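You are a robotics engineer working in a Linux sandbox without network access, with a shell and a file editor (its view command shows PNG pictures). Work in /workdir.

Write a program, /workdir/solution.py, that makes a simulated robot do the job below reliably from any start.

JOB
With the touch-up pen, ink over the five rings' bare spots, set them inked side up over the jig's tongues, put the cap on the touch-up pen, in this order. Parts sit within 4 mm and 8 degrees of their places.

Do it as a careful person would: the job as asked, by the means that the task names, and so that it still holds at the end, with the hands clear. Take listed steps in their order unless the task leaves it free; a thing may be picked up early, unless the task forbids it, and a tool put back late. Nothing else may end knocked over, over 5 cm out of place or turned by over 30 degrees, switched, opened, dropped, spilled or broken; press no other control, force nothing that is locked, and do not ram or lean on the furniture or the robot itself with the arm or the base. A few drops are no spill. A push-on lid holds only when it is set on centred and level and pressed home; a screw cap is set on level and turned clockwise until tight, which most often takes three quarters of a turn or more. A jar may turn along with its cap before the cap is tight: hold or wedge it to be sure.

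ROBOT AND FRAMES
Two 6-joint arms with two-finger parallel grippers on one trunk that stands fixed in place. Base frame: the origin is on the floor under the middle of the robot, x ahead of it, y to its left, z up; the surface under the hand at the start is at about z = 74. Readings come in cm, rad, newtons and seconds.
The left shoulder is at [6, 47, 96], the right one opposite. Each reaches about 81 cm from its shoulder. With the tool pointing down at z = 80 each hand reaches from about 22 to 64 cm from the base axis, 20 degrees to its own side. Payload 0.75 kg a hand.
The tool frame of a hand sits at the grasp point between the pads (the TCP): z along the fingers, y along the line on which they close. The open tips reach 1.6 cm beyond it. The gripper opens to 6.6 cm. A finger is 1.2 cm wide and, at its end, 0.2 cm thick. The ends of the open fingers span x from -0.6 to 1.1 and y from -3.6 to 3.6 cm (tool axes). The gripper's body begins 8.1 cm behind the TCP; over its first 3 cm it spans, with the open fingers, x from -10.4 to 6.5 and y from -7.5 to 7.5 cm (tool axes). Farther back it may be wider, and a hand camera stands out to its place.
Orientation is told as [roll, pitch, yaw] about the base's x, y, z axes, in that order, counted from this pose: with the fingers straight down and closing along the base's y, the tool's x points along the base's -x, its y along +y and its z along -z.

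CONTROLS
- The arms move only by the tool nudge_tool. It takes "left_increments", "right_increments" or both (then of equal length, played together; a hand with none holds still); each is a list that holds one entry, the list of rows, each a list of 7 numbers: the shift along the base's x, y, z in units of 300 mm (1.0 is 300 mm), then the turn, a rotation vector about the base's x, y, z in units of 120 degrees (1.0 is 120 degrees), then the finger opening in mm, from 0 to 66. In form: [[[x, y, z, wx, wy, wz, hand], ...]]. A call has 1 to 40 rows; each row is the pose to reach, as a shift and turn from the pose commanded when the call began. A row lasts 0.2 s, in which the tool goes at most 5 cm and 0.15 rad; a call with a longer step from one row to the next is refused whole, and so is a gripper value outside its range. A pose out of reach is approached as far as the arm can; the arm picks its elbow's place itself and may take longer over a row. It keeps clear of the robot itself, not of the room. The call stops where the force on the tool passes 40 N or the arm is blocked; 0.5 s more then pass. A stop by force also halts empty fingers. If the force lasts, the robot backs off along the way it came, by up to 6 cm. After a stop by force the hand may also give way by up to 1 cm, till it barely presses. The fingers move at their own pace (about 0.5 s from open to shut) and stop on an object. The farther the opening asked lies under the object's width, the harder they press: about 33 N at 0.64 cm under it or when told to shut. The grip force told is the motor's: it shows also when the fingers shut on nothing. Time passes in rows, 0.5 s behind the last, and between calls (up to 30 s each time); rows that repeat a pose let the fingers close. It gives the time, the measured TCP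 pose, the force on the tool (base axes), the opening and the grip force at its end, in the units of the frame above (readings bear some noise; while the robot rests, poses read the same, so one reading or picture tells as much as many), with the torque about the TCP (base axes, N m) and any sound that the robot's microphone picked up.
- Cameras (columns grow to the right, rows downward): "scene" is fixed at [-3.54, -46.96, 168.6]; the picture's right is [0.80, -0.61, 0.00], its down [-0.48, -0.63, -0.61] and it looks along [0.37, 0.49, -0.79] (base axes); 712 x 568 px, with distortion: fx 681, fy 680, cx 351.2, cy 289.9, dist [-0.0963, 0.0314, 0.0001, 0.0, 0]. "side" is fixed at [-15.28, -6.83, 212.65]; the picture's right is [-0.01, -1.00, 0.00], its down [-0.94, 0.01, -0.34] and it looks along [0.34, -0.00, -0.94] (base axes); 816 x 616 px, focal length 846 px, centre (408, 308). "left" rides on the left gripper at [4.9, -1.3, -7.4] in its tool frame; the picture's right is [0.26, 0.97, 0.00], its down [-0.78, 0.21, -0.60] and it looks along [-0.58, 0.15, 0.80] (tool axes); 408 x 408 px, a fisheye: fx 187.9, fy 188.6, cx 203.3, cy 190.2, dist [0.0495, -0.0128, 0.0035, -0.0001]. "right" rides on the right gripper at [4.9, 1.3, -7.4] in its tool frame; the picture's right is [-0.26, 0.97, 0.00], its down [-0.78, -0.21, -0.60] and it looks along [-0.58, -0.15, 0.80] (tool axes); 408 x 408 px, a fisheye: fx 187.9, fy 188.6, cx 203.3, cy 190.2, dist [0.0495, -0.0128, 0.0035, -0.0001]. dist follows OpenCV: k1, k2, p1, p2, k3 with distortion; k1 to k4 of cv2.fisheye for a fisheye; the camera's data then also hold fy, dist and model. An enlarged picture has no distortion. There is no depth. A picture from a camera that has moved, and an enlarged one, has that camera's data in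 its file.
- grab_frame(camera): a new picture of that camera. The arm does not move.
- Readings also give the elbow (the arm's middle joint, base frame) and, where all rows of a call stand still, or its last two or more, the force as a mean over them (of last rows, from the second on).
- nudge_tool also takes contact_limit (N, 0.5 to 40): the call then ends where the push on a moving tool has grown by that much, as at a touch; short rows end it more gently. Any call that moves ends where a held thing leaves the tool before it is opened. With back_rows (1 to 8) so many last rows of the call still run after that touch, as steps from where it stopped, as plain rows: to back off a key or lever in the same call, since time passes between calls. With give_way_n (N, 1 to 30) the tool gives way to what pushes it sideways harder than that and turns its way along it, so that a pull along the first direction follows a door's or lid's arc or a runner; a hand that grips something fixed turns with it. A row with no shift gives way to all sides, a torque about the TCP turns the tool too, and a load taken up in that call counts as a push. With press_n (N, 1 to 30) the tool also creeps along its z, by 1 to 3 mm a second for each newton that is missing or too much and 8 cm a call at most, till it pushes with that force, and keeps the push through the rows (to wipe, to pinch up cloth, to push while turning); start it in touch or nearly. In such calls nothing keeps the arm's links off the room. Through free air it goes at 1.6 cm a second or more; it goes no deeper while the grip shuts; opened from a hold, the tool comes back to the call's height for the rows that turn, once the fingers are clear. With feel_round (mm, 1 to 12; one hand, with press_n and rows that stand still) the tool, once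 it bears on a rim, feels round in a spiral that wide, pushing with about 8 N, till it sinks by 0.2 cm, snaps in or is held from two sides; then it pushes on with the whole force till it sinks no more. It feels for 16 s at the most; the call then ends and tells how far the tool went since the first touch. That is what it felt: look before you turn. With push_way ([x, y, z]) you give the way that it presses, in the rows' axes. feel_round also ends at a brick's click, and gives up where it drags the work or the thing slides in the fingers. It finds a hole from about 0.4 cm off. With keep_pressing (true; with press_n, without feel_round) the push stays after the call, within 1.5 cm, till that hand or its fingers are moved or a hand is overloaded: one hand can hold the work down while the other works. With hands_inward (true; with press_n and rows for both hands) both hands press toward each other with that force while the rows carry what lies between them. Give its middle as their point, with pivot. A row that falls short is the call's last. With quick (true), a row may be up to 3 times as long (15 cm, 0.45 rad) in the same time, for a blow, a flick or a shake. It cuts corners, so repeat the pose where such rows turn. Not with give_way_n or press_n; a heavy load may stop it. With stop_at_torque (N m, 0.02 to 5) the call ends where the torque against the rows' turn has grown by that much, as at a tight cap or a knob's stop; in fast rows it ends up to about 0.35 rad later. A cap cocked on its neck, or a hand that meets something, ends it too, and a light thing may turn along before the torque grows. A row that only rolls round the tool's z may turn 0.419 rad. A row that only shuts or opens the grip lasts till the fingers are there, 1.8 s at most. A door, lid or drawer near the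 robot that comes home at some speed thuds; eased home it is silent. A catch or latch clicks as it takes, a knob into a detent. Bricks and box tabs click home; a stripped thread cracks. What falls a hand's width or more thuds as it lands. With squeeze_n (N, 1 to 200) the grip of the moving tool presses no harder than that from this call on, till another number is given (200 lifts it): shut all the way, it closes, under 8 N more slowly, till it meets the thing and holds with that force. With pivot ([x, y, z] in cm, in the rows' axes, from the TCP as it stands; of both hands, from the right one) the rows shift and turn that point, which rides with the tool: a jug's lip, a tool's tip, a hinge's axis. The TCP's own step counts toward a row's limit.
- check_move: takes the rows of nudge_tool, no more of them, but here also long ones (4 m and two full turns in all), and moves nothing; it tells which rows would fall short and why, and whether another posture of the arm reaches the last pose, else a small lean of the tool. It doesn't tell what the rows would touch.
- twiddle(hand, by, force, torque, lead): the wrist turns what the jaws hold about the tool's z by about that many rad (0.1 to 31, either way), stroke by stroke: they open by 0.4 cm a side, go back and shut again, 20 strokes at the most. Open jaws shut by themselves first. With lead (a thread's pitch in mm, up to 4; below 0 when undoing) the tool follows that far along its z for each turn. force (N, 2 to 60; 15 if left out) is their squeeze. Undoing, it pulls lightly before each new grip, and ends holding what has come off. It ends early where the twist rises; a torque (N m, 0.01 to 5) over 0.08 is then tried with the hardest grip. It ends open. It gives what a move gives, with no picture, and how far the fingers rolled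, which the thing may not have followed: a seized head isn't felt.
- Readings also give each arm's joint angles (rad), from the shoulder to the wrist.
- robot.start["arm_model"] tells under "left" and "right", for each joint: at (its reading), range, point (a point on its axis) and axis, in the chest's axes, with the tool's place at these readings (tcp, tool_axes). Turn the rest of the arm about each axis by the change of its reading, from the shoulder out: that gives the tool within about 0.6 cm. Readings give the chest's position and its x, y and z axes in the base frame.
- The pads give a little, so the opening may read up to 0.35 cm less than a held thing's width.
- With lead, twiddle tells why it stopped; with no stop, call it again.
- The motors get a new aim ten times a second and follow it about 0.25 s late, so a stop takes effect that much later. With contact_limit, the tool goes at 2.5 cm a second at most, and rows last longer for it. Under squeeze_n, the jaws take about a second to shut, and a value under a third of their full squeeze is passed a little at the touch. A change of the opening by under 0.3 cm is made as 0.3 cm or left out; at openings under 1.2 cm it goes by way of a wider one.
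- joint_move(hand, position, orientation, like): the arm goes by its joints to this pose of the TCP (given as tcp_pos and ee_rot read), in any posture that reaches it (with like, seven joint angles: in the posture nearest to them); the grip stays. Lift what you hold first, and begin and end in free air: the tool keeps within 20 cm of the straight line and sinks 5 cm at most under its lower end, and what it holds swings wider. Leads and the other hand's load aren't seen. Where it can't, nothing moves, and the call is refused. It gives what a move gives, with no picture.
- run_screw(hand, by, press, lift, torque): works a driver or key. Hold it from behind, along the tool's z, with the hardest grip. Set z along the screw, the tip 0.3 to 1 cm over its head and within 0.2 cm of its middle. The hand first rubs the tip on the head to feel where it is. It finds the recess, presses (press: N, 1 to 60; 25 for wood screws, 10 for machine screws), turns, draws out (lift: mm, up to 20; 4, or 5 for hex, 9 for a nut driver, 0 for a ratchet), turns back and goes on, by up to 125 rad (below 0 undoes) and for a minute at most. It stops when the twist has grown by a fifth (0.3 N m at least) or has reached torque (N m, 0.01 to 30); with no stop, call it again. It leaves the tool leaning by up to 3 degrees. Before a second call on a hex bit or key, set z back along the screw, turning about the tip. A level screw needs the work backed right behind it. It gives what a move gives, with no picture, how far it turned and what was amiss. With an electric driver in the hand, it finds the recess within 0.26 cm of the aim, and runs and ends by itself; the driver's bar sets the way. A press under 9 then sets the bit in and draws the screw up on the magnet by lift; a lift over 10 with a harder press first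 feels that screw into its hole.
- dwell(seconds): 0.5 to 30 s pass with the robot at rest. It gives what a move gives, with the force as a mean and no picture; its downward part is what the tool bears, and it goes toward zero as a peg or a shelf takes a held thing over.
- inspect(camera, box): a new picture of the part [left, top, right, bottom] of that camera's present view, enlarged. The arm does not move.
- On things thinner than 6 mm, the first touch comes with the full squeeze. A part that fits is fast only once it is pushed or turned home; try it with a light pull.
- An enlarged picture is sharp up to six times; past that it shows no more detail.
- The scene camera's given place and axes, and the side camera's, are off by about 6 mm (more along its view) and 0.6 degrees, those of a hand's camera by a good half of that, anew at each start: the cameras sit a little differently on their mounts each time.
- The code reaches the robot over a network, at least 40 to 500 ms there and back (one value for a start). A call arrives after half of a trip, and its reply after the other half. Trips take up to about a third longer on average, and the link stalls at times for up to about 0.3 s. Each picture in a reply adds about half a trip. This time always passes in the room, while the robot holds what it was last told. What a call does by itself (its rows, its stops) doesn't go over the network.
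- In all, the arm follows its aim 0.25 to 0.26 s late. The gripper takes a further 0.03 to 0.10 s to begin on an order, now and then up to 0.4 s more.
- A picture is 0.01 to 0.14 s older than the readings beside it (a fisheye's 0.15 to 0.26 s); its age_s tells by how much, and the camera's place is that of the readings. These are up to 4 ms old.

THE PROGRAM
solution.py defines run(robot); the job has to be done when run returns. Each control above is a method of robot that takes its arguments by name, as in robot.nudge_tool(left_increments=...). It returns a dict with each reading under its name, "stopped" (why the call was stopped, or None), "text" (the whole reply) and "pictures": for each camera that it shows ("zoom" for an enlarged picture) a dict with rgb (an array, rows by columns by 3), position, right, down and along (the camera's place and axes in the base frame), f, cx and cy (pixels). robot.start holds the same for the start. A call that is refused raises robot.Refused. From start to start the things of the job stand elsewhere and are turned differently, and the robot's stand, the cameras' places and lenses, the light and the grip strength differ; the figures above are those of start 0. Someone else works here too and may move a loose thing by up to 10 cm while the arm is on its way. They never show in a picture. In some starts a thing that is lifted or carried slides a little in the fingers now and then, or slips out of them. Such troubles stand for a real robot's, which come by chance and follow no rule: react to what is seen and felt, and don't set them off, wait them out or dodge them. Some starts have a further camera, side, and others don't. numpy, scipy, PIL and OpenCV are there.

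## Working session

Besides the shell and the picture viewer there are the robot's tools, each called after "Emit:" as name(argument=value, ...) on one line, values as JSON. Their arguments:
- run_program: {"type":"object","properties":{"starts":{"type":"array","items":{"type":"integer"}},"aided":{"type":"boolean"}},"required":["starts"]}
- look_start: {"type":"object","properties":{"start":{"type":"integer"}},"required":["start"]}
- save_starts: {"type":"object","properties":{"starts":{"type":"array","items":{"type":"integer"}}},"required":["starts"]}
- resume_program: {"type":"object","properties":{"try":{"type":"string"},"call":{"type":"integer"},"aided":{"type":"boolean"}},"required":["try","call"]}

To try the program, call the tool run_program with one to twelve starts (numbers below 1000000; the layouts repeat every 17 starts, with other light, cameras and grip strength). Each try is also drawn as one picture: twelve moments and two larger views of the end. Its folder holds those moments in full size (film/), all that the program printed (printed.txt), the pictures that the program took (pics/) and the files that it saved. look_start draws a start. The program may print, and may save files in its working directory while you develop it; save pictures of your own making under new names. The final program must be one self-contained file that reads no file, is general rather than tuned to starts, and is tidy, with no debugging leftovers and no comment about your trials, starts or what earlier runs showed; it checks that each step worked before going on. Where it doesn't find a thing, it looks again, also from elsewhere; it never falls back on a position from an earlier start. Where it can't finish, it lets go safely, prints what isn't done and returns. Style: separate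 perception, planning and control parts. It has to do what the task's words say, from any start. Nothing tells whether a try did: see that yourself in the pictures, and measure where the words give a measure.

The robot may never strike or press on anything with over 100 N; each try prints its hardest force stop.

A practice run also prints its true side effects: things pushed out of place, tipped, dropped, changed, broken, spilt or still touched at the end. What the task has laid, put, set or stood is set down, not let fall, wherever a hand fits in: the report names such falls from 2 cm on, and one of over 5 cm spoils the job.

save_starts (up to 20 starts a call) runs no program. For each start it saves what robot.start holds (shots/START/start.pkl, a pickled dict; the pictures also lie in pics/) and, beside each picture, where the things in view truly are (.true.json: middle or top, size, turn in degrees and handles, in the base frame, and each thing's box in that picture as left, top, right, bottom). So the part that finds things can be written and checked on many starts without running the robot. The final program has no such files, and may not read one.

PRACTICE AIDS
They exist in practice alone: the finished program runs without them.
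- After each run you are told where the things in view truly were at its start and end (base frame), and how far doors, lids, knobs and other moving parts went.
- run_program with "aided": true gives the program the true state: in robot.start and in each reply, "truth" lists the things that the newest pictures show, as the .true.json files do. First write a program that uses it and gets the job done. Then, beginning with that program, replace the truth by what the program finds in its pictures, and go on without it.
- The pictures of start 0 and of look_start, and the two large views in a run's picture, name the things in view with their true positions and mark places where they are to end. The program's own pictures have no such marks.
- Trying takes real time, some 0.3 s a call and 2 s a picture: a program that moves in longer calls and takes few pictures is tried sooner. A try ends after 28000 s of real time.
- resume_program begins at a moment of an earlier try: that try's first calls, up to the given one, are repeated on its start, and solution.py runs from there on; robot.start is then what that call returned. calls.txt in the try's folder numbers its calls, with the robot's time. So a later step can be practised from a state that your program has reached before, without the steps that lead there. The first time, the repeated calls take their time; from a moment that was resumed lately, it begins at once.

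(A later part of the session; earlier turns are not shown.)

Emit:
run_program(starts=[4012,4013,4014,4015,4016,4017,4018,4019,4020,4021,4022,4025])

```text
start 4012: the program ran to its end; ended at 915 s after 787 calls; force stops 0; side effects: none; picture: runs/072_start4012/film.png
truly, at the start (base frame, cm): touch-up pen middle [40.3, -33.3, 81.7], turned -101.0 degrees; drying jig middle [43.4, 4.0, 75.5], turned -90.0 degrees; coated ring middle [32.3, 22.8, 74.2], turned -115.0 degrees; coated ring middle [33.3, -17.9, 74.2], turned -4.0 degrees; coated ring middle [33.6, 5.6, 74.2], turned 152.0 degrees; coated ring middle [26.1, -3.2, 74.2], turned -51.0 degrees; coated ring middle [26.0, -19.6, 74.2], turned -13.0 degrees; pen holder middle [41.1, -30.1, 77.3], turned -101.0 degrees; pen cap middle [41.6, -27.2, 76.5], turned -101.0 degrees; drying leaflet middle [65.4, 16.4, 87.3], turned -97.0 degrees
truly, at the end (base frame, cm): touch-up pen middle [40.4, -33.3, 82.6], turned -104.0 degrees; drying jig middle [43.4, 4.0, 75.5], turned -90.0 degrees; coated ring middle [43.6, 19.2, 76.0], turned -90.0 degrees; coated ring middle [43.7, 11.6, 76.0], turned -91.0 degrees; coated ring middle [43.7, 4.0, 76.0], turned -90.0 degrees; coated ring middle [43.6, -3.6, 76.0], turned -90.0 degrees; coated ring middle [43.7, -11.2, 76.0], turned -90.0 degrees; ring bundle middle [39.7, -64.0, 76.1], turned -75.0 degrees; pen cap middle [40.4, -33.3, 76.6], turned -105.0 degrees; pen holder middle [41.1, -30.3, 77.3], turned -103.0 degrees; casting holder middle [39.6, 74.5, 74.8], turned -90.0 degrees; tray left inner wall middle [37.6, -76.7, 74.1], turned to 0.0 degrees (shut 90.0, open 0.0); tray left wall top middle [37.6, -79.5, 74.1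], turned to 0.0 degrees (shut 90.0, open 0.0); tray left front ear middle [28.5, -82.2, 74.1], turned to 0.0 degrees (shut 90.0, open 0.0); tray left outer wall middle [37.6, -82.3, 74.1], turned to 0.0 degrees (shut 90.0, open 0.0)
truly, parts that move: tray left inner wall turns from 90 (shut) to 0 (open) degrees: 0 at the start, 0 to 0 on the way, 0 at the end; tray left wall top turns from 90 (shut) to 0 (open) degrees: 0 at the start, 0 to 0 on the way, 0 at the end; tray left front ear turns from 90 (shut) to 0 (open) degrees: 0 at the start, 0 to 0 on the way, 0 at the end; tray left outer wall turns from 90 (shut) to 0 (open) degrees: 0 at the start, 0 to 0 on the way, 0 at the end
Done.

start 4013: the program ran to its end; ended at 1302 s after 1040 calls; force stops 0; side effects: none; picture: runs/072_start4013/film.png
truly, at the start (base frame, cm): touch-up pen middle [30.6, -14.6, 81.7], turned -74.0 degrees; drying jig middle [48.4, 19.0, 75.5], turned -90.0 degrees; coated ring middle [30.6, 39.0, 74.2], turned -63.0 degrees; coated ring middle [41.0, 45.7, 74.2], turned 62.0 degrees; coated ring middle [38.5, 22.5, 74.2], turned -70.0 degrees; coated ring middle [27.1, 9.7, 74.2], turned 57.0 degrees; coated ring middle [41.7, 4.4, 74.2], turned 115.0 degrees; pen cap middle [29.0, -8.6, 76.5], turned -74.0 degrees; pen holder middle [29.8, -11.4, 77.3], turned -74.0 degrees; drying leaflet middle [72.6, 32.9, 87.3], turned -87.0 degrees
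truly, at the end (base frame, cm): touch-up pen middle [28.9, -8.7, 82.5], turned -78.0 degrees; drying jig middle [48.4, 19.0, 75.5], turned -90.0 degrees; coated ring middle [48.7, 34.2, 76.0], turned -91.0 degrees; coated ring middle [48.6, 26.6, 76.0], turned -90.0 degrees; coated ring middle [48.6, 19.0, 76.0], turned -90.0 degrees; coated ring middle [48.6, 11.4, 76.0], turned -90.0 degrees; coated ring middle [48.6, 3.8, 76.0], turned -90.0 degrees; ring bundle middle [44.6, -49.0, 76.1], turned -75.0 degrees; tray left front ear middle [33.5, -67.2, 74.1], turned to 0.0 degrees (shut 90.0, open 0.0); tray left inner wall middle [42.6, -61.7, 74.1], turned to 0.0 degrees (shut 90.0, open 0.0); tray left wall top middle [42.6, -64.5, 74.1], turned to 0.0 degrees (shut 90.0, open 0.0); tray left outer wall middle [42.6, -67.3, 74.1], turned to 0.0 degrees (shut 90.0, open 0.0); tray front wall middle [33.4, -80.0, 74.1], turned to 0.0 degrees (shut 90.0, open 0.0); tray left back ear middle [51.6, -67.2, 74.1], turned to 0.0 degrees (shut 90.0, open 0.0); tray middle [42.6, -80.0, 74.1], turned -90.0 degrees
truly, parts that move: tray left front ear turns from 90 (shut) to 0 (open) degrees: 0 at the start, 0 to 0 on the way, 0 at the end; tray left inner wall turns from 90 (shut) to 0 (open) degrees: 0 at the start, 0 to 0 on the way, 0 at the end; tray left wall top turns from 90 (shut) to 0 (open) degrees: 0 at the start, 0 to 0 on the way, 0 at the end; tray left outer wall turns from 90 (shut) to 0 (open) degrees: 0 at the start, 0 to 0 on the way, 0 at the end; tray left back ear turns from 90 (shut) to 0 (open) degrees: 0 at the start, 0 to 0 on the way, 0 at the end; tray front wall turns from 90 (shut) to 0 (open) degrees: 0 at the start, 0 to 0 on the way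, 0 at the end
Trying again: the pen did not go into its hole.
Trying again: the pen did not go into its hole.
Done.

start 4014: the program ran to its end; ended at 1564 s after 1109 calls; force stops 0; side effects: none; picture: runs/072_start4014/film.png
truly, at the start (base frame, cm): touch-up pen middle [46.7, -18.7, 81.7], turned -72.0 degrees; drying jig middle [48.4, 14.0, 75.5], turned -90.0 degrees; coated ring middle [40.5, 16.0, 74.2], turned 164.0 degrees; coated ring middle [38.7, 2.5, 74.2], turned -115.0 degrees; coated ring middle [31.6, -15.1, 74.2], turned 29.0 degrees; coated ring middle [30.7, 24.1, 74.2], turned -61.0 degrees; coated ring middle [27.2, -4.2, 74.2], turned -124.0 degrees; pen cap middle [44.9, -12.8, 76.5], turned -72.0 degrees; pen holder middle [45.8, -15.6, 77.3], turned -72.0 degrees; drying leaflet middle [72.5, 8.8, 87.3], turned -94.0 degrees
truly, at the end (base frame, cm): touch-up pen middle [46.9, -18.3, 82.6], turned -68.0 degrees; drying jig middle [48.4, 14.0, 75.5], turned -90.0 degrees; coated ring middle [48.7, 29.2, 76.0], turned -90.0 degrees; coated ring middle [48.7, 21.7, 76.0], turned -90.0 degrees; coated ring middle [48.7, 14.0, 76.0], turned -89.0 degrees; coated ring middle [48.6, 6.4, 76.0], turned -90.0 degrees; coated ring middle [48.7, -1.2, 76.0], turned -89.0 degrees; ring bundle middle [44.7, -54.0, 76.1], turned -75.0 degrees; tray left inner wall middle [42.6, -66.7, 74.1], turned to 0.0 degrees (shut 90.0, open 0.0); tray left front ear middle [33.5, -72.2, 74.1], turned to 0.0 degrees (shut 90.0, open 0.0); tray left wall top middle [42.6, -69.5, 74.1], turned to 0.0 degrees (shut 90.0, open 0.0); tray left outer wall middle [42.6, -72.3, 74.1], turned to 0.0 degrees (shut 90.0, open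 0.0); tray left back ear middle [51.7, -72.2, 74.1], turned to 0.0 degrees (shut 90.0, open 0.0)
truly, parts that move: tray left inner wall turns from 90 (shut) to 0 (open) degrees: 0 at the start, 0 to 0 on the way, 0 at the end; tray left front ear turns from 90 (shut) to 0 (open) degrees: 0 at the start, 0 to 0 on the way, 0 at the end; tray left wall top turns from 90 (shut) to 0 (open) degrees: 0 at the start, 0 to 0 on the way, 0 at the end; tray left outer wall turns from 90 (shut) to 0 (open) degrees: 0 at the start, 0 to 0 on the way, 0 at the end; tray left back ear turns from 90 (shut) to 0 (open) degrees: 0 at the start, 0 to 0 on the way, 0 at the end; tray front wall turns from 90 (shut) to 0 (open) degrees: 0 at the start, 0 to 0 on the way, 0 at the end
Trying again: the left arm was stopped: stopped in row 6 (left hand): the held thing left the tool; the commanded pose is now the measured one.
Done.

start 4015: the program ran to its end; ended at 1043 s after 821 calls; force stops 0; side effects: none; picture: runs/072_start4015/film.png
truly, at the start (base frame, cm): touch-up pen middle [47.0, -24.5, 81.7], turned -71.0 degrees; drying jig middle [58.3, 9.0, 75.5], turned -90.0 degrees; coated ring middle [37.8, 25.2, 74.2], turned -122.0 degrees; coated ring middle [42.5, 38.6, 74.2], turned -178.0 degrees; coated ring middle [40.7, 8.9, 74.2], turned 122.0 degrees; coated ring middle [46.3, 19.4, 74.2], turned -150.0 degrees; coated ring middle [37.3, -11.0, 74.2], turned 162.0 degrees; pen cap middle [45.1, -18.6, 76.5], turned -71.0 degrees; pen holder middle [46.1, -21.3, 77.3], turned -71.0 degrees
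truly, at the end (base frame, cm): touch-up pen middle [47.1, -24.3, 82.6], turned -70.0 degrees; drying jig middle [58.3, 9.0, 75.5], turned -90.0 degrees; coated ring middle [58.6, 24.2, 76.0], turned -90.0 degrees; coated ring middle [58.6, 16.6, 76.0], turned -90.0 degrees; coated ring middle [58.6, 9.0, 76.0], turned -91.0 degrees; coated ring middle [58.6, 1.4, 76.0], turned -91.0 degrees; coated ring middle [58.6, -6.2, 76.0], turned -90.0 degrees; ring bundle middle [54.7, -59.0, 76.1], turned -75.0 degrees; tray left front ear middle [43.5, -77.2, 74.1], turned to 0.0 degrees (shut 90.0, open 0.0); raw slider middle [43.9, 79.5, 76.5], turned -90.0 degrees; tray left inner wall middle [52.6, -71.7, 74.1], turned to 0.0 degrees (shut 90.0, open 0.0); pen cap middle [47.1, -24.3, 76.6], turned -76.0 degrees; raw rectangle ring middle [48.2, 79.5, 76.5], turned -90.0 degrees; pen holder middle [46.1, -21.4, 77.3], turned -72.0 degrees; tray left wall top middle [52.6, -74.5, 74.1], turned to 0.0 degrees (shut 90.0, open 0.0)
truly, parts that move: tray left front ear turns from 90 (shut) to 0 (open) degrees: 0 at the start, 0 to 0 on the way, 0 at the end; tray left inner wall turns from 90 (shut) to 0 (open) degrees: 0 at the start, 0 to 0 on the way, 0 at the end; tray left wall top turns from 90 (shut) to 0 (open) degrees: 0 at the start, 0 to 0 on the way, 0 at the end
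Trying again: a ring did not go down over its tongue.
Done.

start 4016: the program ran to its end; ended at 1072 s after 917 calls; force stops 0; side effects: none; picture: runs/072_start4016/film.png
truly, at the start (base frame, cm): touch-up pen middle [47.7, -17.9, 81.7], turned -88.0 degrees; drying jig middle [58.3, 9.0, 75.5], turned -90.0 degrees; coated ring middle [39.8, 23.6, 74.2], turned -165.0 degrees; coated ring middle [43.2, 32.1, 74.2], turned -41.0 degrees; coated ring middle [62.2, -17.6, 74.2], turned 123.0 degrees; coated ring middle [48.5, 21.1, 74.2], turned 46.0 degrees; coated ring middle [37.6, -26.3, 74.2], turned -109.0 degrees; pen holder middle [47.7, -14.6, 77.3], turned -88.0 degrees; pen cap middle [47.6, -11.8, 76.5], turned -88.0 degrees
truly, at the end (base frame, cm): touch-up pen middle [47.3, -18.1, 82.6], turned -89.0 degrees; drying jig middle [58.3, 9.0, 75.5], turned -90.0 degrees; coated ring middle [58.6, 24.2, 76.0], turned -90.0 degrees; coated ring middle [58.7, 16.5, 76.0], turned -90.0 degrees; coated ring middle [58.7, 9.0, 76.0], turned -90.0 degrees; coated ring middle [58.6, 1.4, 76.0], turned -90.0 degrees; coated ring middle [58.6, -6.2, 76.0], turned -89.0 degrees; ring bundle middle [54.7, -59.0, 76.1], turned -75.0 degrees; tray left front ear middle [43.5, -77.2, 74.1], turned to 0.0 degrees (shut 90.0, open 0.0); tray left inner wall middle [52.6, -71.7, 74.1], turned to 0.0 degrees (shut 90.0, open 0.0)
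truly, parts that move: tray left front ear turns from 90 (shut) to 0 (open) degrees: 0 at the start, 0 to 0 on the way, 0 at the end; tray left inner wall turns from 90 (shut) to 0 (open) degrees: 0 at the start, 0 to 0 on the way, 0 at the end; tray left wall top turns from 90 (shut) to 0 (open) degrees: 0 at the start, 0 to 0 on the way, 0 at the end
Trying again: a ring does not rest on its seat.
Done.

start 4017: the program ran to its end; ended at 926 s after 795 calls; force stops 0; side effects: none; picture: runs/072_start4017/film.png
truly, at the start (base frame, cm): touch-up pen middle [34.0, -22.4, 81.7], turned -74.0 degrees; drying jig middle [48.4, 14.0, 75.5], turned -90.0 degrees; coated ring middle [35.8, 33.3, 74.2], turned 127.0 degrees; coated ring middle [28.6, 17.0, 74.2], turned 176.0 degrees; coated ring middle [33.2, -8.5, 74.2], turned -12.0 degrees; coated ring middle [30.0, 6.5, 74.2], turned 142.0 degrees; coated ring middle [55.3, -13.9, 74.2], turned -147.0 degrees; pen cap middle [32.4, -16.4, 76.5], turned -74.0 degrees; pen holder middle [33.2, -19.2, 77.3], turned -74.0 degrees; drying leaflet middle [73.5, 10.0, 87.3], turned -100.0 degrees
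truly, at the end (base frame, cm): touch-up pen middle [34.2, -22.2, 82.6], turned -72.0 degrees; drying jig middle [48.4, 14.0, 75.5], turned -90.0 degrees; coated ring middle [48.7, 29.1, 76.0], turned -90.0 degrees; coated ring middle [48.7, 21.6, 76.0], turned -90.0 degrees; coated ring middle [48.7, 14.0, 76.0], turned -89.0 degrees; coated ring middle [48.7, 6.4, 76.0], turned -90.0 degrees; coated ring middle [48.6, -1.2, 76.0], turned -90.0 degrees; ring bundle middle [44.7, -54.0, 76.1], turned -75.0 degrees; tray left inner wall middle [42.6, -66.7, 74.1], turned to 0.0 degrees (shut 90.0, open 0.0); tray left front ear middle [33.5, -72.2, 74.1], turned to 0.0 degrees (shut 90.0, open 0.0); tray left wall top middle [42.6, -69.5, 74.1], turned to 0.0 degrees (shut 90.0, open 0.0); tray left outer wall middle [42.6, -72.3, 74.1], turned to 0.0 degrees (shut 90.0, open 0.0); pen cap middle [34.2, -22.2, 76.6], turned -73.0 degrees; pen holder middle [33.3, -19.2, 77.3], turned -74.0 degrees; tray left back ear middle [51.7, -72.2, 74.1], turned to 0.0 degrees (shut 90.0, open 0.0); raw slider middle [33.9, 84.5, 76.5], turned -90.0 degrees
truly, parts that move: tray left inner wall turns from 90 (shut) to 0 (open) degrees: 0 at the start, 0 to 0 on the way, 0 at the end; tray left front ear turns from 90 (shut) to 0 (open) degrees: 0 at the start, 0 to 0 on the way, 0 at the end; tray left wall top turns from 90 (shut) to 0 (open) degrees: 0 at the start, 0 to 0 on the way, 0 at the end; tray left outer wall turns from 90 (shut) to 0 (open) degrees: 0 at the start, 0 to 0 on the way, 0 at the end; tray left back ear turns from 90 (shut) to 0 (open) degrees: 0 at the start, 0 to 0 on the way, 0 at the end
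Trying again: a ring does not rest on its seat.
Trying again: a ring did not go down over its tongue.
Done.

start 4018: the program ran to its end; ended at 1178 s after 1005 calls; force stops 0; side effects: none; picture: runs/072_start4018/film.png
truly, at the start (base frame, cm): touch-up pen middle [49.0, -27.0, 81.7], turned -65.0 degrees; drying jig middle [48.4, 9.0, 75.5], turned -90.0 degrees; coated ring middle [33.0, 25.5, 74.2], turned 45.0 degrees; coated ring middle [25.9, 10.5, 74.2], turned -120.0 degrees; coated ring middle [39.2, 0.5, 74.2], turned -66.0 degrees; coated ring middle [28.9, -3.6, 74.2], turned -173.0 degrees; coated ring middle [38.7, 13.4, 74.2], turned 107.0 degrees; pen cap middle [46.5, -21.4, 76.5], turned -65.0 degrees; pen holder middle [47.7, -24.0, 77.3], turned -65.0 degrees
truly, at the end (base frame, cm): touch-up pen middle [49.0, -26.3, 82.6], turned -70.0 degrees; drying jig middle [48.4, 9.0, 75.5], turned -90.0 degrees; coated ring middle [48.7, 24.2, 76.0], turned -90.0 degrees; coated ring middle [48.6, 16.6, 76.0], turned -90.0 degrees; coated ring middle [48.6, 9.0, 76.0], turned -90.0 degrees; coated ring middle [48.7, 1.4, 76.0], turned -91.0 degrees; coated ring middle [48.6, -6.3, 76.0], turned -89.0 degrees; ring bundle middle [44.6, -59.0, 76.1], turned -75.0 degrees; tray left inner wall middle [42.6, -71.7, 74.1], turned to 0.0 degrees (shut 90.0, open 0.0); tray left front ear middle [33.5, -77.2, 74.1], turned to 0.0 degrees (shut 90.0, open 0.0); raw slider middle [33.9, 79.5, 76.5], turned -90.0 degrees; raw rectangle ring middle [38.2, 79.5, 76.5], turned -90.0 degrees; tray left outer wall middle [42.6, -77.3, 74.1], turned to 0.0 degrees (shut 90.0, open 0.0); raw d-ring middle [42.5, 79.5,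 76.6], turned -90.0 degrees; pen cap middle [49.0, -26.3, 76.6], turned -62.0 degrees; pen holder middle [47.6, -23.6, 77.3], turned -63.0 degrees
truly, parts that move: tray left inner wall turns from 90 (shut) to 0 (open) degrees: 0 at the start, 0 to 0 on the way, 0 at the end; tray left front ear turns from 90 (shut) to 0 (open) degrees: 0 at the start, 0 to 0 on the way, 0 at the end; tray left wall top turns from 90 (shut) to 0 (open) degrees: 0 at the start, 0 to 0 on the way, 0 at the end; tray left outer wall turns from 90 (shut) to 0 (open) degrees: 0 at the start, 0 to 0 on the way, 0 at the end; tray left back ear turns from 90 (shut) to 0 (open) degrees: 0 at the start, 0 to 0 on the way, 0 at the end
Trying again: a ring did not go down over its tongue.
Trying again: a ring did not go down over its tongue.
Done.

start 4019: the program ran to its end; ended at 1139 s after 920 calls; force stops 0; side effects: none; picture: runs/072_start4019/film.png
truly, at the start (base frame, cm): touch-up pen middle [49.9, -22.7, 81.7], turned -56.0 degrees; drying jig middle [48.4, 9.0, 75.5], turned -90.0 degrees; coated ring middle [39.9, 18.9, 74.2], turned -36.0 degrees; coated ring middle [26.4, 6.3, 74.2], turned -116.0 degrees; coated ring middle [26.8, 29.3, 74.2], turned 132.0 degrees; coated ring middle [42.8, 39.0, 74.2], turned 18.0 degrees; coated ring middle [36.8, 0.5, 74.2], turned -33.0 degrees; pen cap middle [46.5, -17.6, 76.5], turned -56.0 degrees; pen holder middle [48.2, -20.0, 77.3], turned -56.0 degrees; drying leaflet middle [72.3, 15.1, 87.3], turned -77.0 degrees; lot basket middle [74.6, -33.0, 77.5], turned -86.0 degrees
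truly, at the end (base frame, cm): touch-up pen middle [49.8, -22.8, 82.6], turned -51.0 degrees; drying jig middle [48.4, 9.0, 75.5], turned -90.0 degrees; coated ring middle [48.6, 24.2, 76.0], turned -89.0 degrees; coated ring middle [48.6, 16.6, 76.0], turned -90.0 degrees; coated ring middle [48.7, 9.0, 76.0], turned -90.0 degrees; coated ring middle [48.7, 1.4, 76.0], turned -90.0 degrees; coated ring middle [48.7, -6.2, 76.0], turned -90.0 degrees; ring bundle middle [44.6, -59.0, 76.1], turned -75.0 degrees; tray left inner wall middle [42.6, -71.7, 74.1], turned to 0.0 degrees (shut 90.0, open 0.0); raw slider middle [33.9, 79.5, 76.5], turned -90.0 degrees; tray left front ear middle [33.5, -77.2, 74.1], turned to 0.0 degrees (shut 90.0, open 0.0); raw rectangle ring middle [38.2, 79.5, 76.5], turned -90.0 degrees; raw d-ring middle [42.5, 79.5, 76.6], turned -90.0 degrees; tray left outer wall middle [42.6, -77.3, 74.1], turned to 0.0 degrees (shut 90.0, open 0.0); raw rectangle ring middle [46.8, 79.5, 76.5], turned -90.0 degrees; casting holder middle [44.6, 79.5, 74.8], turned -90.0 degrees
truly, parts that move: tray left inner wall turns from 90 (shut) to 0 (open) degrees: 0 at the start, 0 to 0 on the way, 0 at the end; tray left front ear turns from 90 (shut) to 0 (open) degrees: 0 at the start, 0 to 0 on the way, 0 at the end; tray left wall top turns from 90 (shut) to 0 (open) degrees: 0 at the start, 0 to 0 on the way, 0 at the end; tray left outer wall turns from 90 (shut) to 0 (open) degrees: 0 at the start, 0 to 0 on the way, 0 at the end
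Trying again: a ring is not where it was.
Trying again: a ring did not go down over its tongue.
Trying again: a ring does not rest on its seat.
Done.

start 4020: the program ran to its end; ended at 1099 s after 814 calls; force stops 0; side effects: none; picture: runs/072_start4020/film.png
truly, at the start (base frame, cm): touch-up pen middle [25.8, -18.6, 81.7], turned -90.0 degrees; drying jig middle [43.4, 14.0, 75.5], turned -90.0 degrees; coated ring middle [30.7, 39.4, 74.2], turned -125.0 degrees; coated ring middle [28.7, 32.6, 74.2], turned -2.0 degrees; coated ring middle [27.8, 14.7, 74.2], turned -93.0 degrees; coated ring middle [43.7, -16.9, 74.2], turned -144.0 degrees; coated ring middle [25.8, 1.1, 74.2], turned -172.0 degrees; pen cap middle [26.0, -12.4, 76.5], turned -90.0 degrees; pen holder middle [26.0, -15.3, 77.3], turned -90.0 degrees; drying leaflet middle [64.7, 11.7, 87.3], turned -75.0 degrees
truly, at the end (base frame, cm): touch-up pen middle [26.1, -18.4, 82.6], turned -95.0 degrees; drying jig middle [43.4, 14.0, 75.5], turned -90.0 degrees; coated ring middle [43.7, 29.1, 76.0], turned -89.0 degrees; coated ring middle [43.7, 21.6, 76.0], turned -90.0 degrees; coated ring middle [43.7, 14.0, 76.0], turned -90.0 degrees; coated ring middle [43.6, 6.4, 76.0], turned -90.0 degrees; coated ring middle [43.7, -1.2, 76.0], turned -90.0 degrees; ring bundle middle [39.6, -54.0, 76.1], turned -75.0 degrees; tray left inner wall middle [37.6, -66.7, 74.1], turned to 0.0 degrees (shut 90.0, open 0.0); tray left wall top middle [37.6, -69.5, 74.1], turned to 0.0 degrees (shut 90.0, open 0.0); tray left front ear middle [28.5, -72.2, 74.1], turned to 0.0 degrees (shut 90.0, open 0.0); tray left outer wall middle [37.6, -72.3, 74.1], turned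 to 0.0 degrees (shut 90.0, open 0.0); raw slider middle [28.9, 84.5, 76.5], turned -90.0 degrees; raw rectangle ring middle [33.2, 84.5, 76.5], turned -90.0 degrees; raw d-ring middle [37.5, 84.5, 76.6], turned -90.0 degrees; pen cap middle [26.1, -18.4, 76.6], turned -88.0 degrees
truly, parts that move: tray left inner wall turns from 90 (shut) to 0 (open) degrees: 0 at the start, 0 to 0 on the way, 0 at the end; tray left wall top turns from 90 (shut) to 0 (open) degrees: 0 at the start, 0 to 0 on the way, 0 at the end; tray left front ear turns from 90 (shut) to 0 (open) degrees: 0 at the start, 0 to 0 on the way, 0 at the end; tray left outer wall turns from 90 (shut) to 0 (open) degrees: 0 at the start, 0 to 0 on the way, 0 at the end; tray left back ear turns from 90 (shut) to 0 (open) degrees: 0 at the start, 0 to 0 on the way, 0 at the end; tray front wall turns from 90 (shut) to 0 (open) degrees: 0 at the start, 0 to 0 on the way, 0 at the end
Done.

start 4021: the program ran to its end; ended at 1241 s after 871 calls; force stops 0; side effects: none; picture: runs/072_start4021/film.png
truly, at the start (base frame, cm): touch-up pen middle [51.4, -29.2, 81.7], turned -83.0 degrees; drying jig middle [58.3, 4.0, 75.5], turned -90.0 degrees; coated ring middle [50.3, 31.6, 74.2], turned 134.0 degrees; coated ring middle [35.1, -8.3, 74.2], turned 23.0 degrees; coated ring middle [47.6, 16.6, 74.2], turned -54.0 degrees; coated ring middle [38.6, -18.7, 74.2], turned 105.0 degrees; coated ring middle [45.1, -9.3, 74.2], turned 59.0 degrees; pen cap middle [50.8, -23.1, 76.5], turned -83.0 degrees; pen holder middle [51.1, -25.9, 77.3], turned -83.0 degrees
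truly, at the end (base frame, cm): touch-up pen middle [51.5, -29.0, 82.6], turned -81.0 degrees; drying jig middle [58.3, 4.0, 75.5], turned -90.0 degrees; coated ring middle [58.6, 19.2, 76.0], turned -90.0 degrees; coated ring middle [58.6, 11.7, 76.0], turned -91.0 degrees; coated ring middle [58.7, 4.0, 76.0], turned -91.0 degrees; coated ring middle [58.6, -3.6, 76.0], turned -90.0 degrees; coated ring middle [58.7, -11.2, 76.0], turned -90.0 degrees; raw slider middle [43.9, 74.5, 76.5], turned -90.0 degrees; ring bundle middle [54.7, -64.0, 76.1], turned -75.0 degrees; raw rectangle ring middle [48.2, 74.5, 76.5], turned -90.0 degrees; pen cap middle [51.5, -29.0, 76.6], turned -85.0 degrees; raw d-ring middle [52.5, 74.5, 76.6], turned -90.0 degrees; pen holder middle [51.2, -25.9, 77.3], turned -84.0 degrees
truly, parts that move: tray left front ear turns from 90 (shut) to 0 (open) degrees: 0 at the start, 0 to 0 on the way, 0 at the end
Trying again: a ring is not where it was.
Done.

start 4022: the program ran to its end; ended at 931 s after 789 calls; force stops 0; side effects: none; picture: runs/072_start4022/film.png
truly, at the start (base frame, cm): touch-up pen middle [42.2, -25.1, 81.7], turned -81.0 degrees; drying jig middle [48.4, 14.0, 75.5], turned -90.0 degrees; coated ring middle [34.1, 3.7, 74.2], turned 169.0 degrees; coated ring middle [38.0, 38.8, 74.2], turned 90.0 degrees; coated ring middle [30.3, -9.1, 74.2], turned 121.0 degrees; coated ring middle [39.6, -5.5, 74.2], turned 42.0 degrees; coated ring middle [29.7, 21.6, 74.2], turned 126.0 degrees; pen cap middle [41.3, -19.0, 76.5], turned -81.0 degrees; pen holder middle [41.8, -21.9, 77.3], turned -81.0 degrees; drying leaflet middle [75.4, 16.8, 87.3], turned -86.0 degrees
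truly, at the end (base frame, cm): touch-up pen middle [42.0, -25.1, 82.6], turned -81.0 degrees; drying jig middle [48.4, 14.0, 75.5], turned -90.0 degrees; coated ring middle [48.7, 29.2, 76.0], turned -90.0 degrees; coated ring middle [48.7, 21.6, 76.0], turned -90.0 degrees; coated ring middle [48.7, 14.0, 76.0], turned -90.0 degrees; coated ring middle [48.7, 6.4, 76.0], turned -89.0 degrees; coated ring middle [48.6, -1.2, 76.0], turned -90.0 degrees; ring bundle middle [44.6, -54.0, 76.1], turned -75.0 degrees; tray left inner wall middle [42.6, -66.7, 74.1], turned to 0.0 degrees (shut 90.0, open 0.0); tray left front ear middle [33.5, -72.2, 74.1], turned to 0.0 degrees (shut 90.0, open 0.0); tray left wall top middle [42.6, -69.5, 74.1], turned to 0.0 degrees (shut 90.0, open 0.0); tray left outer wall middle [42.6, -72.3, 74.1], turned to 0.0 degrees (shut 90.0, open 0.0); pen cap middle [42.0, -25.1, 76.6], turned -80.0 degrees; pen holder middle [41.7, -22.0, 77.3], turned -83.0 degrees; tray left back ear middle [51.6, -72.2, 74.1], turned to 0.0 degrees (shut 90.0, open 0.0); raw slider middle [33.9, 84.5, 76.5], turned -90.0 degrees
truly, parts that move: tray left inner wall turns from 90 (shut) to 0 (open) degrees: 0 at the start, 0 to 0 on the way, 0 at the end; tray left front ear turns from 90 (shut) to 0 (open) degrees: 0 at the start, 0 to 0 on the way, 0 at the end; tray left wall top turns from 90 (shut) to 0 (open) degrees: 0 at the start, 0 to 0 on the way, 0 at the end; tray left outer wall turns from 90 (shut) to 0 (open) degrees: 0 at the start, 0 to 0 on the way, 0 at the end; tray left back ear turns from 90 (shut) to 0 (open) degrees: 0 at the start, 0 to 0 on the way, 0 at the end; tray front wall turns from 90 (shut) to 0 (open) degrees: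 0 at the start, 0 to 0 on the way, 0 at the end
Done.

start 4025: the program ran to its end; ended at 1037 s after 979 calls; force stops 0; side effects: none; picture: runs/072_start4025/film.png
truly, at the start (base frame, cm): touch-up pen middle [49.4, -8.2, 81.7], turned -73.0 degrees; drying jig middle [53.4, 24.0, 75.5], turned -90.0 degrees; coated ring middle [44.0, 36.9, 74.2], turned 70.0 degrees; coated ring middle [42.5, 8.8, 74.2], turned -10.0 degrees; coated ring middle [45.6, 16.4, 74.2], turned -68.0 degrees; coated ring middle [33.1, 15.0, 74.2], turned 106.0 degrees; coated ring middle [33.9, 1.4, 74.2], turned -49.0 degrees; pen cap middle [47.7, -2.2, 76.5], turned -73.0 degrees; pen holder middle [48.6, -5.0, 77.3], turned -73.0 degrees; drying leaflet middle [80.2, 22.0, 87.3], turned -87.0 degrees
truly, at the end (base frame, cm): touch-up pen middle [49.4, -8.0, 82.6], turned -88.0 degrees; drying jig middle [53.4, 24.0, 75.5], turned -90.0 degrees; coated ring middle [53.7, 39.2, 76.0], turned -89.0 degrees; coated ring middle [53.6, 31.6, 76.0], turned -90.0 degrees; coated ring middle [53.6, 23.9, 76.0], turned -90.0 degrees; coated ring middle [53.7, 16.3, 76.0], turned -90.0 degrees; coated ring middle [53.7, 8.8, 76.0], turned -90.0 degrees; tray left front ear middle [38.5, -62.2, 74.1], turned to 0.0 degrees (shut 90.0, open 0.0); ring bundle middle [49.6, -44.0, 76.1], turned -75.0 degrees; tray left inner wall middle [47.6, -56.7, 74.1], turned to 0.0 degrees (shut 90.0, open 0.0); tray left wall top middle [47.6, -59.5, 74.1], turned to 0.0 degrees (shut 90.0, open 0.0); tray left outer wall middle [47.6, -62.3, 74.1], turned to 0.0 degrees (shut 90.0, open 0.0); tray front wall middle [38.4, -75.0, 74.1], turned to 0.0 degrees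 (shut 90.0, open 0.0); tray left back ear middle [56.6, -62.2, 74.1], turned to 0.0 degrees (shut 90.0, open 0.0); tray middle [47.6, -75.0, 74.1], turned -90.0 degrees
truly, parts that move: tray left front ear turns from 90 (shut) to 0 (open) degrees: 0 at the start, 0 to 0 on the way, 0 at the end; tray left inner wall turns from 90 (shut) to 0 (open) degrees: 0 at the start, 0 to 0 on the way, 0 at the end; tray left outer wall turns from 90 (shut) to 0 (open) degrees: 0 at the start, 0 to 0 on the way, 0 at the end; tray front wall turns from 90 (shut) to 0 (open) degrees: 0 at the start, 0 to 0 on the way, 0 at the end; tray left wall top turns from 90 (shut) to 0 (open) degrees: 0 at the start, 0 to 0 on the way, 0 at the end; tray left back ear turns from 90 (shut) to 0 (open) degrees: 0 at the start, 0 to 0 on the way, 0 at the end
Trying again: the pen did not go into its hole.
Done.
```

```bash
cd /workdir && python tools/seated.py 072 && ls -la /tmp/m.png; cat runs/072_start4013/printed.txt; ls runs/072_start4013 runs/072_start4013/film; cat tools/seated.py
```

```text
-rw-r--r-- 1 agent agent 1937149 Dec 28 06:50 /tmp/m.png
Trying again: the pen did not go into its hole.
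Trying again: the pen did not go into its hole.
Done.
runs/072_start4013:
calls.txt
film
film.png
pics
printed.txt
solution.py

runs/072_start4013/film:
00_0s.png
01_45s.png
02_90s.png
03_157s.png
04_218s.png
05_313s.png
06_429s.png
07_623s.png
08_809s.png
09_1001s.png
10_1168s.png
11_1302s.png
import sys,glob,os
from PIL import Image,ImageDraw
import numpy as np
def five(d):
    fs=sorted(glob.glob(d+'/pics/*_zoom.png'),key=lambda f:int(os.path.basename(f).split('_')[0]))
    out=[]
    for f in fs[::-1]:
        a=np.array(Image.open(f).convert('RGB')).astype(int); h=a.shape[0]
        c=a[h//4:3*h//4,h//4:3*h//4]
        wood=((a[...,0]-a[...,2])>45).mean()
        if ((c[...,2]-c[...,0])>12).mean()>0.25 and wood<0.08: out.append(f)
        if len(out)==5: break
    return out[::-1]
ds=sorted(sum([glob.glob(f'/workdir/runs/{p}*') for p in sys.argv[1:]],[]))
S=150; o=Image.new('RGB',(10*S+8,S*((len(ds)+1)//2)),(255,255,255))
for i,d in enumerate(ds):
    for k,f in enumerate(five(d)):
        im=Image.open(f).convert('RGB'); h=im.width
        im=im.crop((int(.23*h),int(.25*h),int(.77*h),int(.79*h))).resize((S,S),Image.LANCZOS)
        if k==0: ImageDraw.Draw(im).text((2,2),d.split('start')[1],fill=(255,0,255))
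        o.paste(im,((i%2)*(5*S+8)+k*S,i//2*S))
o.save('/tmp/m.png')
```

View /workdir/runs/072_start4013/film.png

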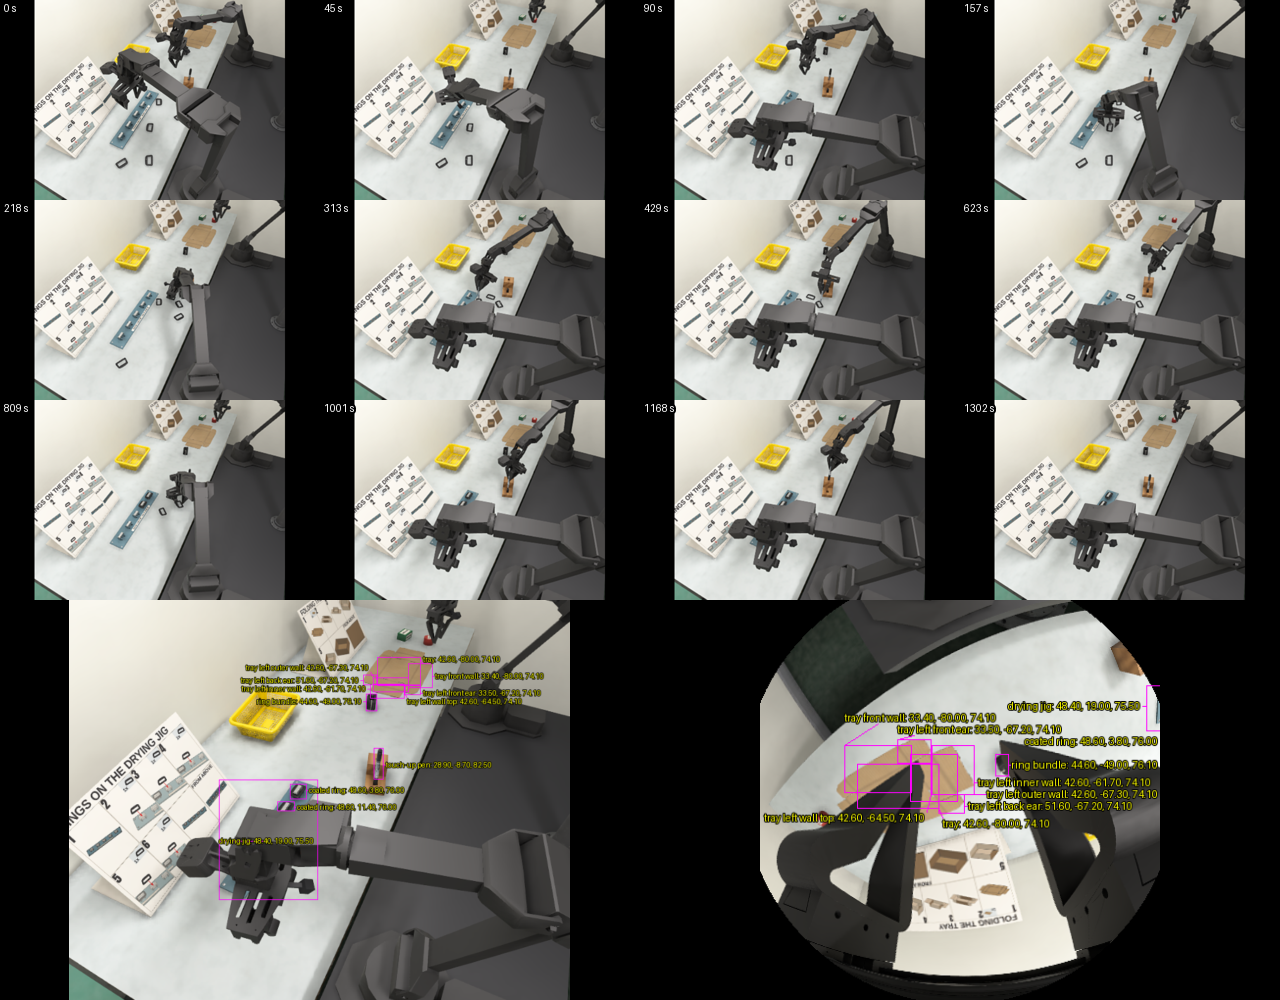

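View /tmp/m.png

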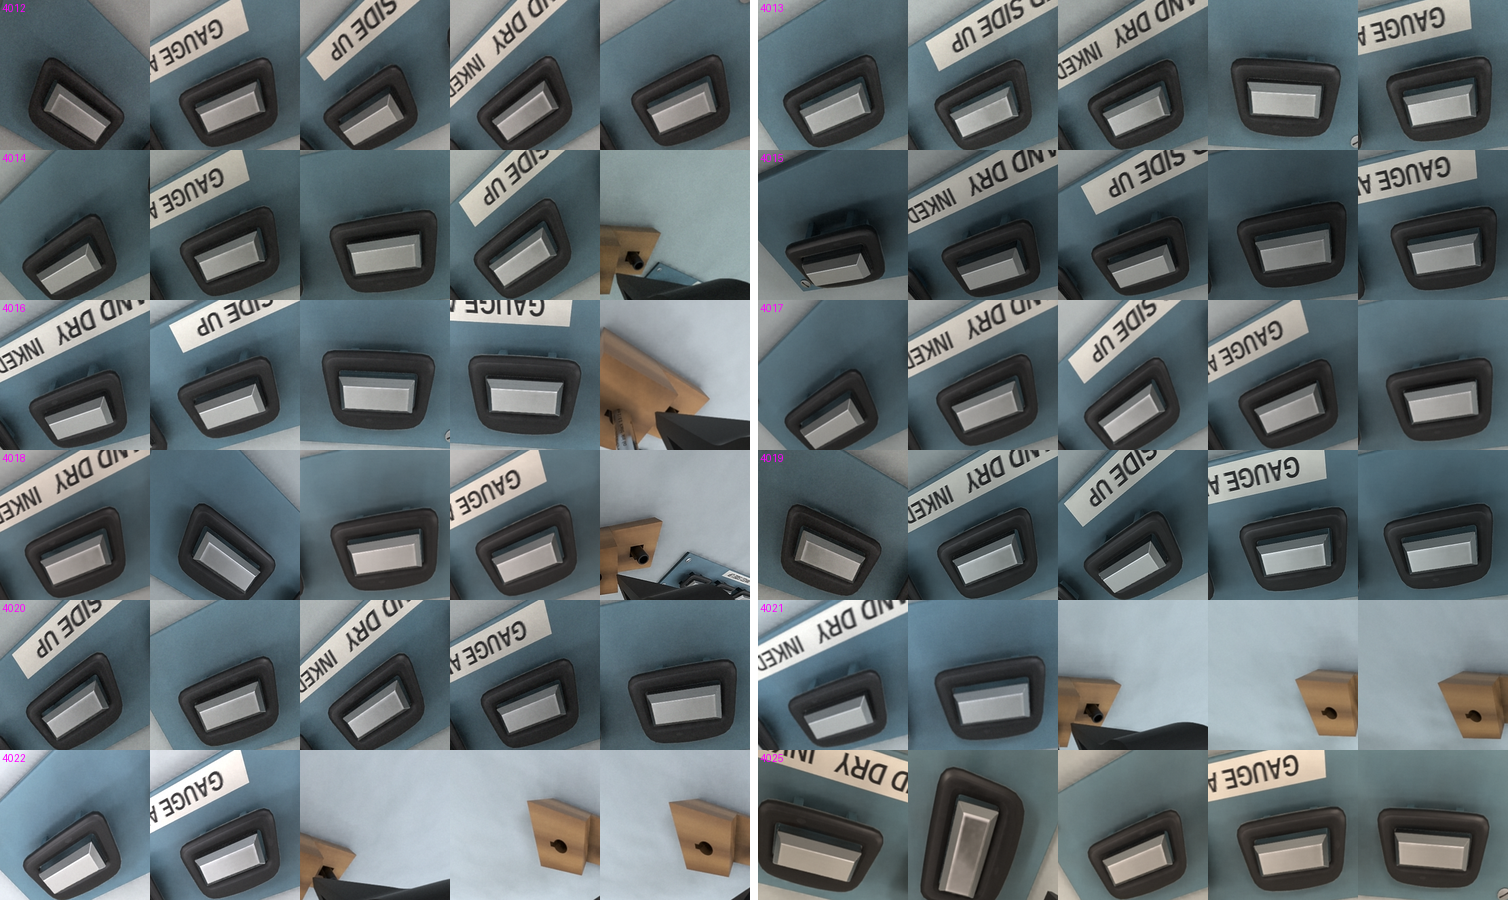

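```bash
cd /workdir && grep -n "class PenWork\|class Capping\|^class \|^def " solution.py | sed -n 1,200p; tail -5 runs/072_start4013/calls.txt | cut -c1-250
```

```text
29:def unit(v):
33:def wrap(angle):
37:def rot_y(a):
42:def rot_z(a):
47:def turn(vector):
51:def turn_vector(matrix):
55:def pose(position=(0, 0, 0), axes=np.eye(3)):
61:def flat_pose(x, y, yaw, z=TABLE):
65:def levelled(p):
69:def inverse(p):
73:def apply(p, points):
77:def shifted(p, shift):
81:def raised(p, height):
85:def nudged(p, step):
90:def difference(a, b):
95:def yaw_of(p):
99:def distance(a, b):
104:def box_corners(low, high):
108:def in_work_area(point):
112:def tool_axes(yaw, tilt):
117:class Chain:
165:class Calibration:
233:def given_camera(picture):
239:def finger_corners(opening, side, margin=0.0):
246:class View:
335:class Edges:
358:class Fit:
367:def behind_box(points, eye, low, high):
375:def find_edges(view, image, edges, place, width):
398:def red(view):
402:def blue(view):
406:def search_widths(view, place, slack, grain=0.0):
414:def align(views, outline, place, spread, widths, channel=lambda view: view.grey, weakest=2.5):
450:def search(view, image, shape, height, yaws, step, share=0.97):
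489:class Jig:
551:class Fingers:
577:def rounded_rim(points, outward, rounding, eye, height):
586:class Ring:
764:def woodiness(view):
769:class Holder:
836:class Pen:
975:class CappedPen(Pen):
1000:class Part:
1045:class Room:
1106:def body_points():
1120:def finger_points(opening):
1125:def ring_points(grip):
1129:def pen_points(grip):
1133:def pen_pose(point, grip, heading, lean=0.0):
1139:def lying_grip(lean, slide):
1145:def ring_grip(quarter, degrees, at):
1153:def standing(place, grip, lean):
1161:def ring_grips():
1177:class Planner:
1412:def stroke_over(points, outward):
1421:def tamping_point(ring):
1428:def free_places(room, ring):
1441:def pen_places(room, near, slope=0.0):
1449:def plan_rescue(room, planner):
1476:def plan_turn(planners, ring):
1487:def plan_carry(room, planners, ring, purpose=None):
1529:class Trouble(Exception):
1537:class Arm:
1849:class Lookout:
2101:class PenWork:
2414:class RingWork:
2577:class Job:
2725:def run(robot):
1036 1289.9 s nudge_tool
1037 1292.8 s nudge_tool
1038 1293.1 s inspect
1039 1294.8 s nudge_tool
1040 1301.6 s nudge_tool
```

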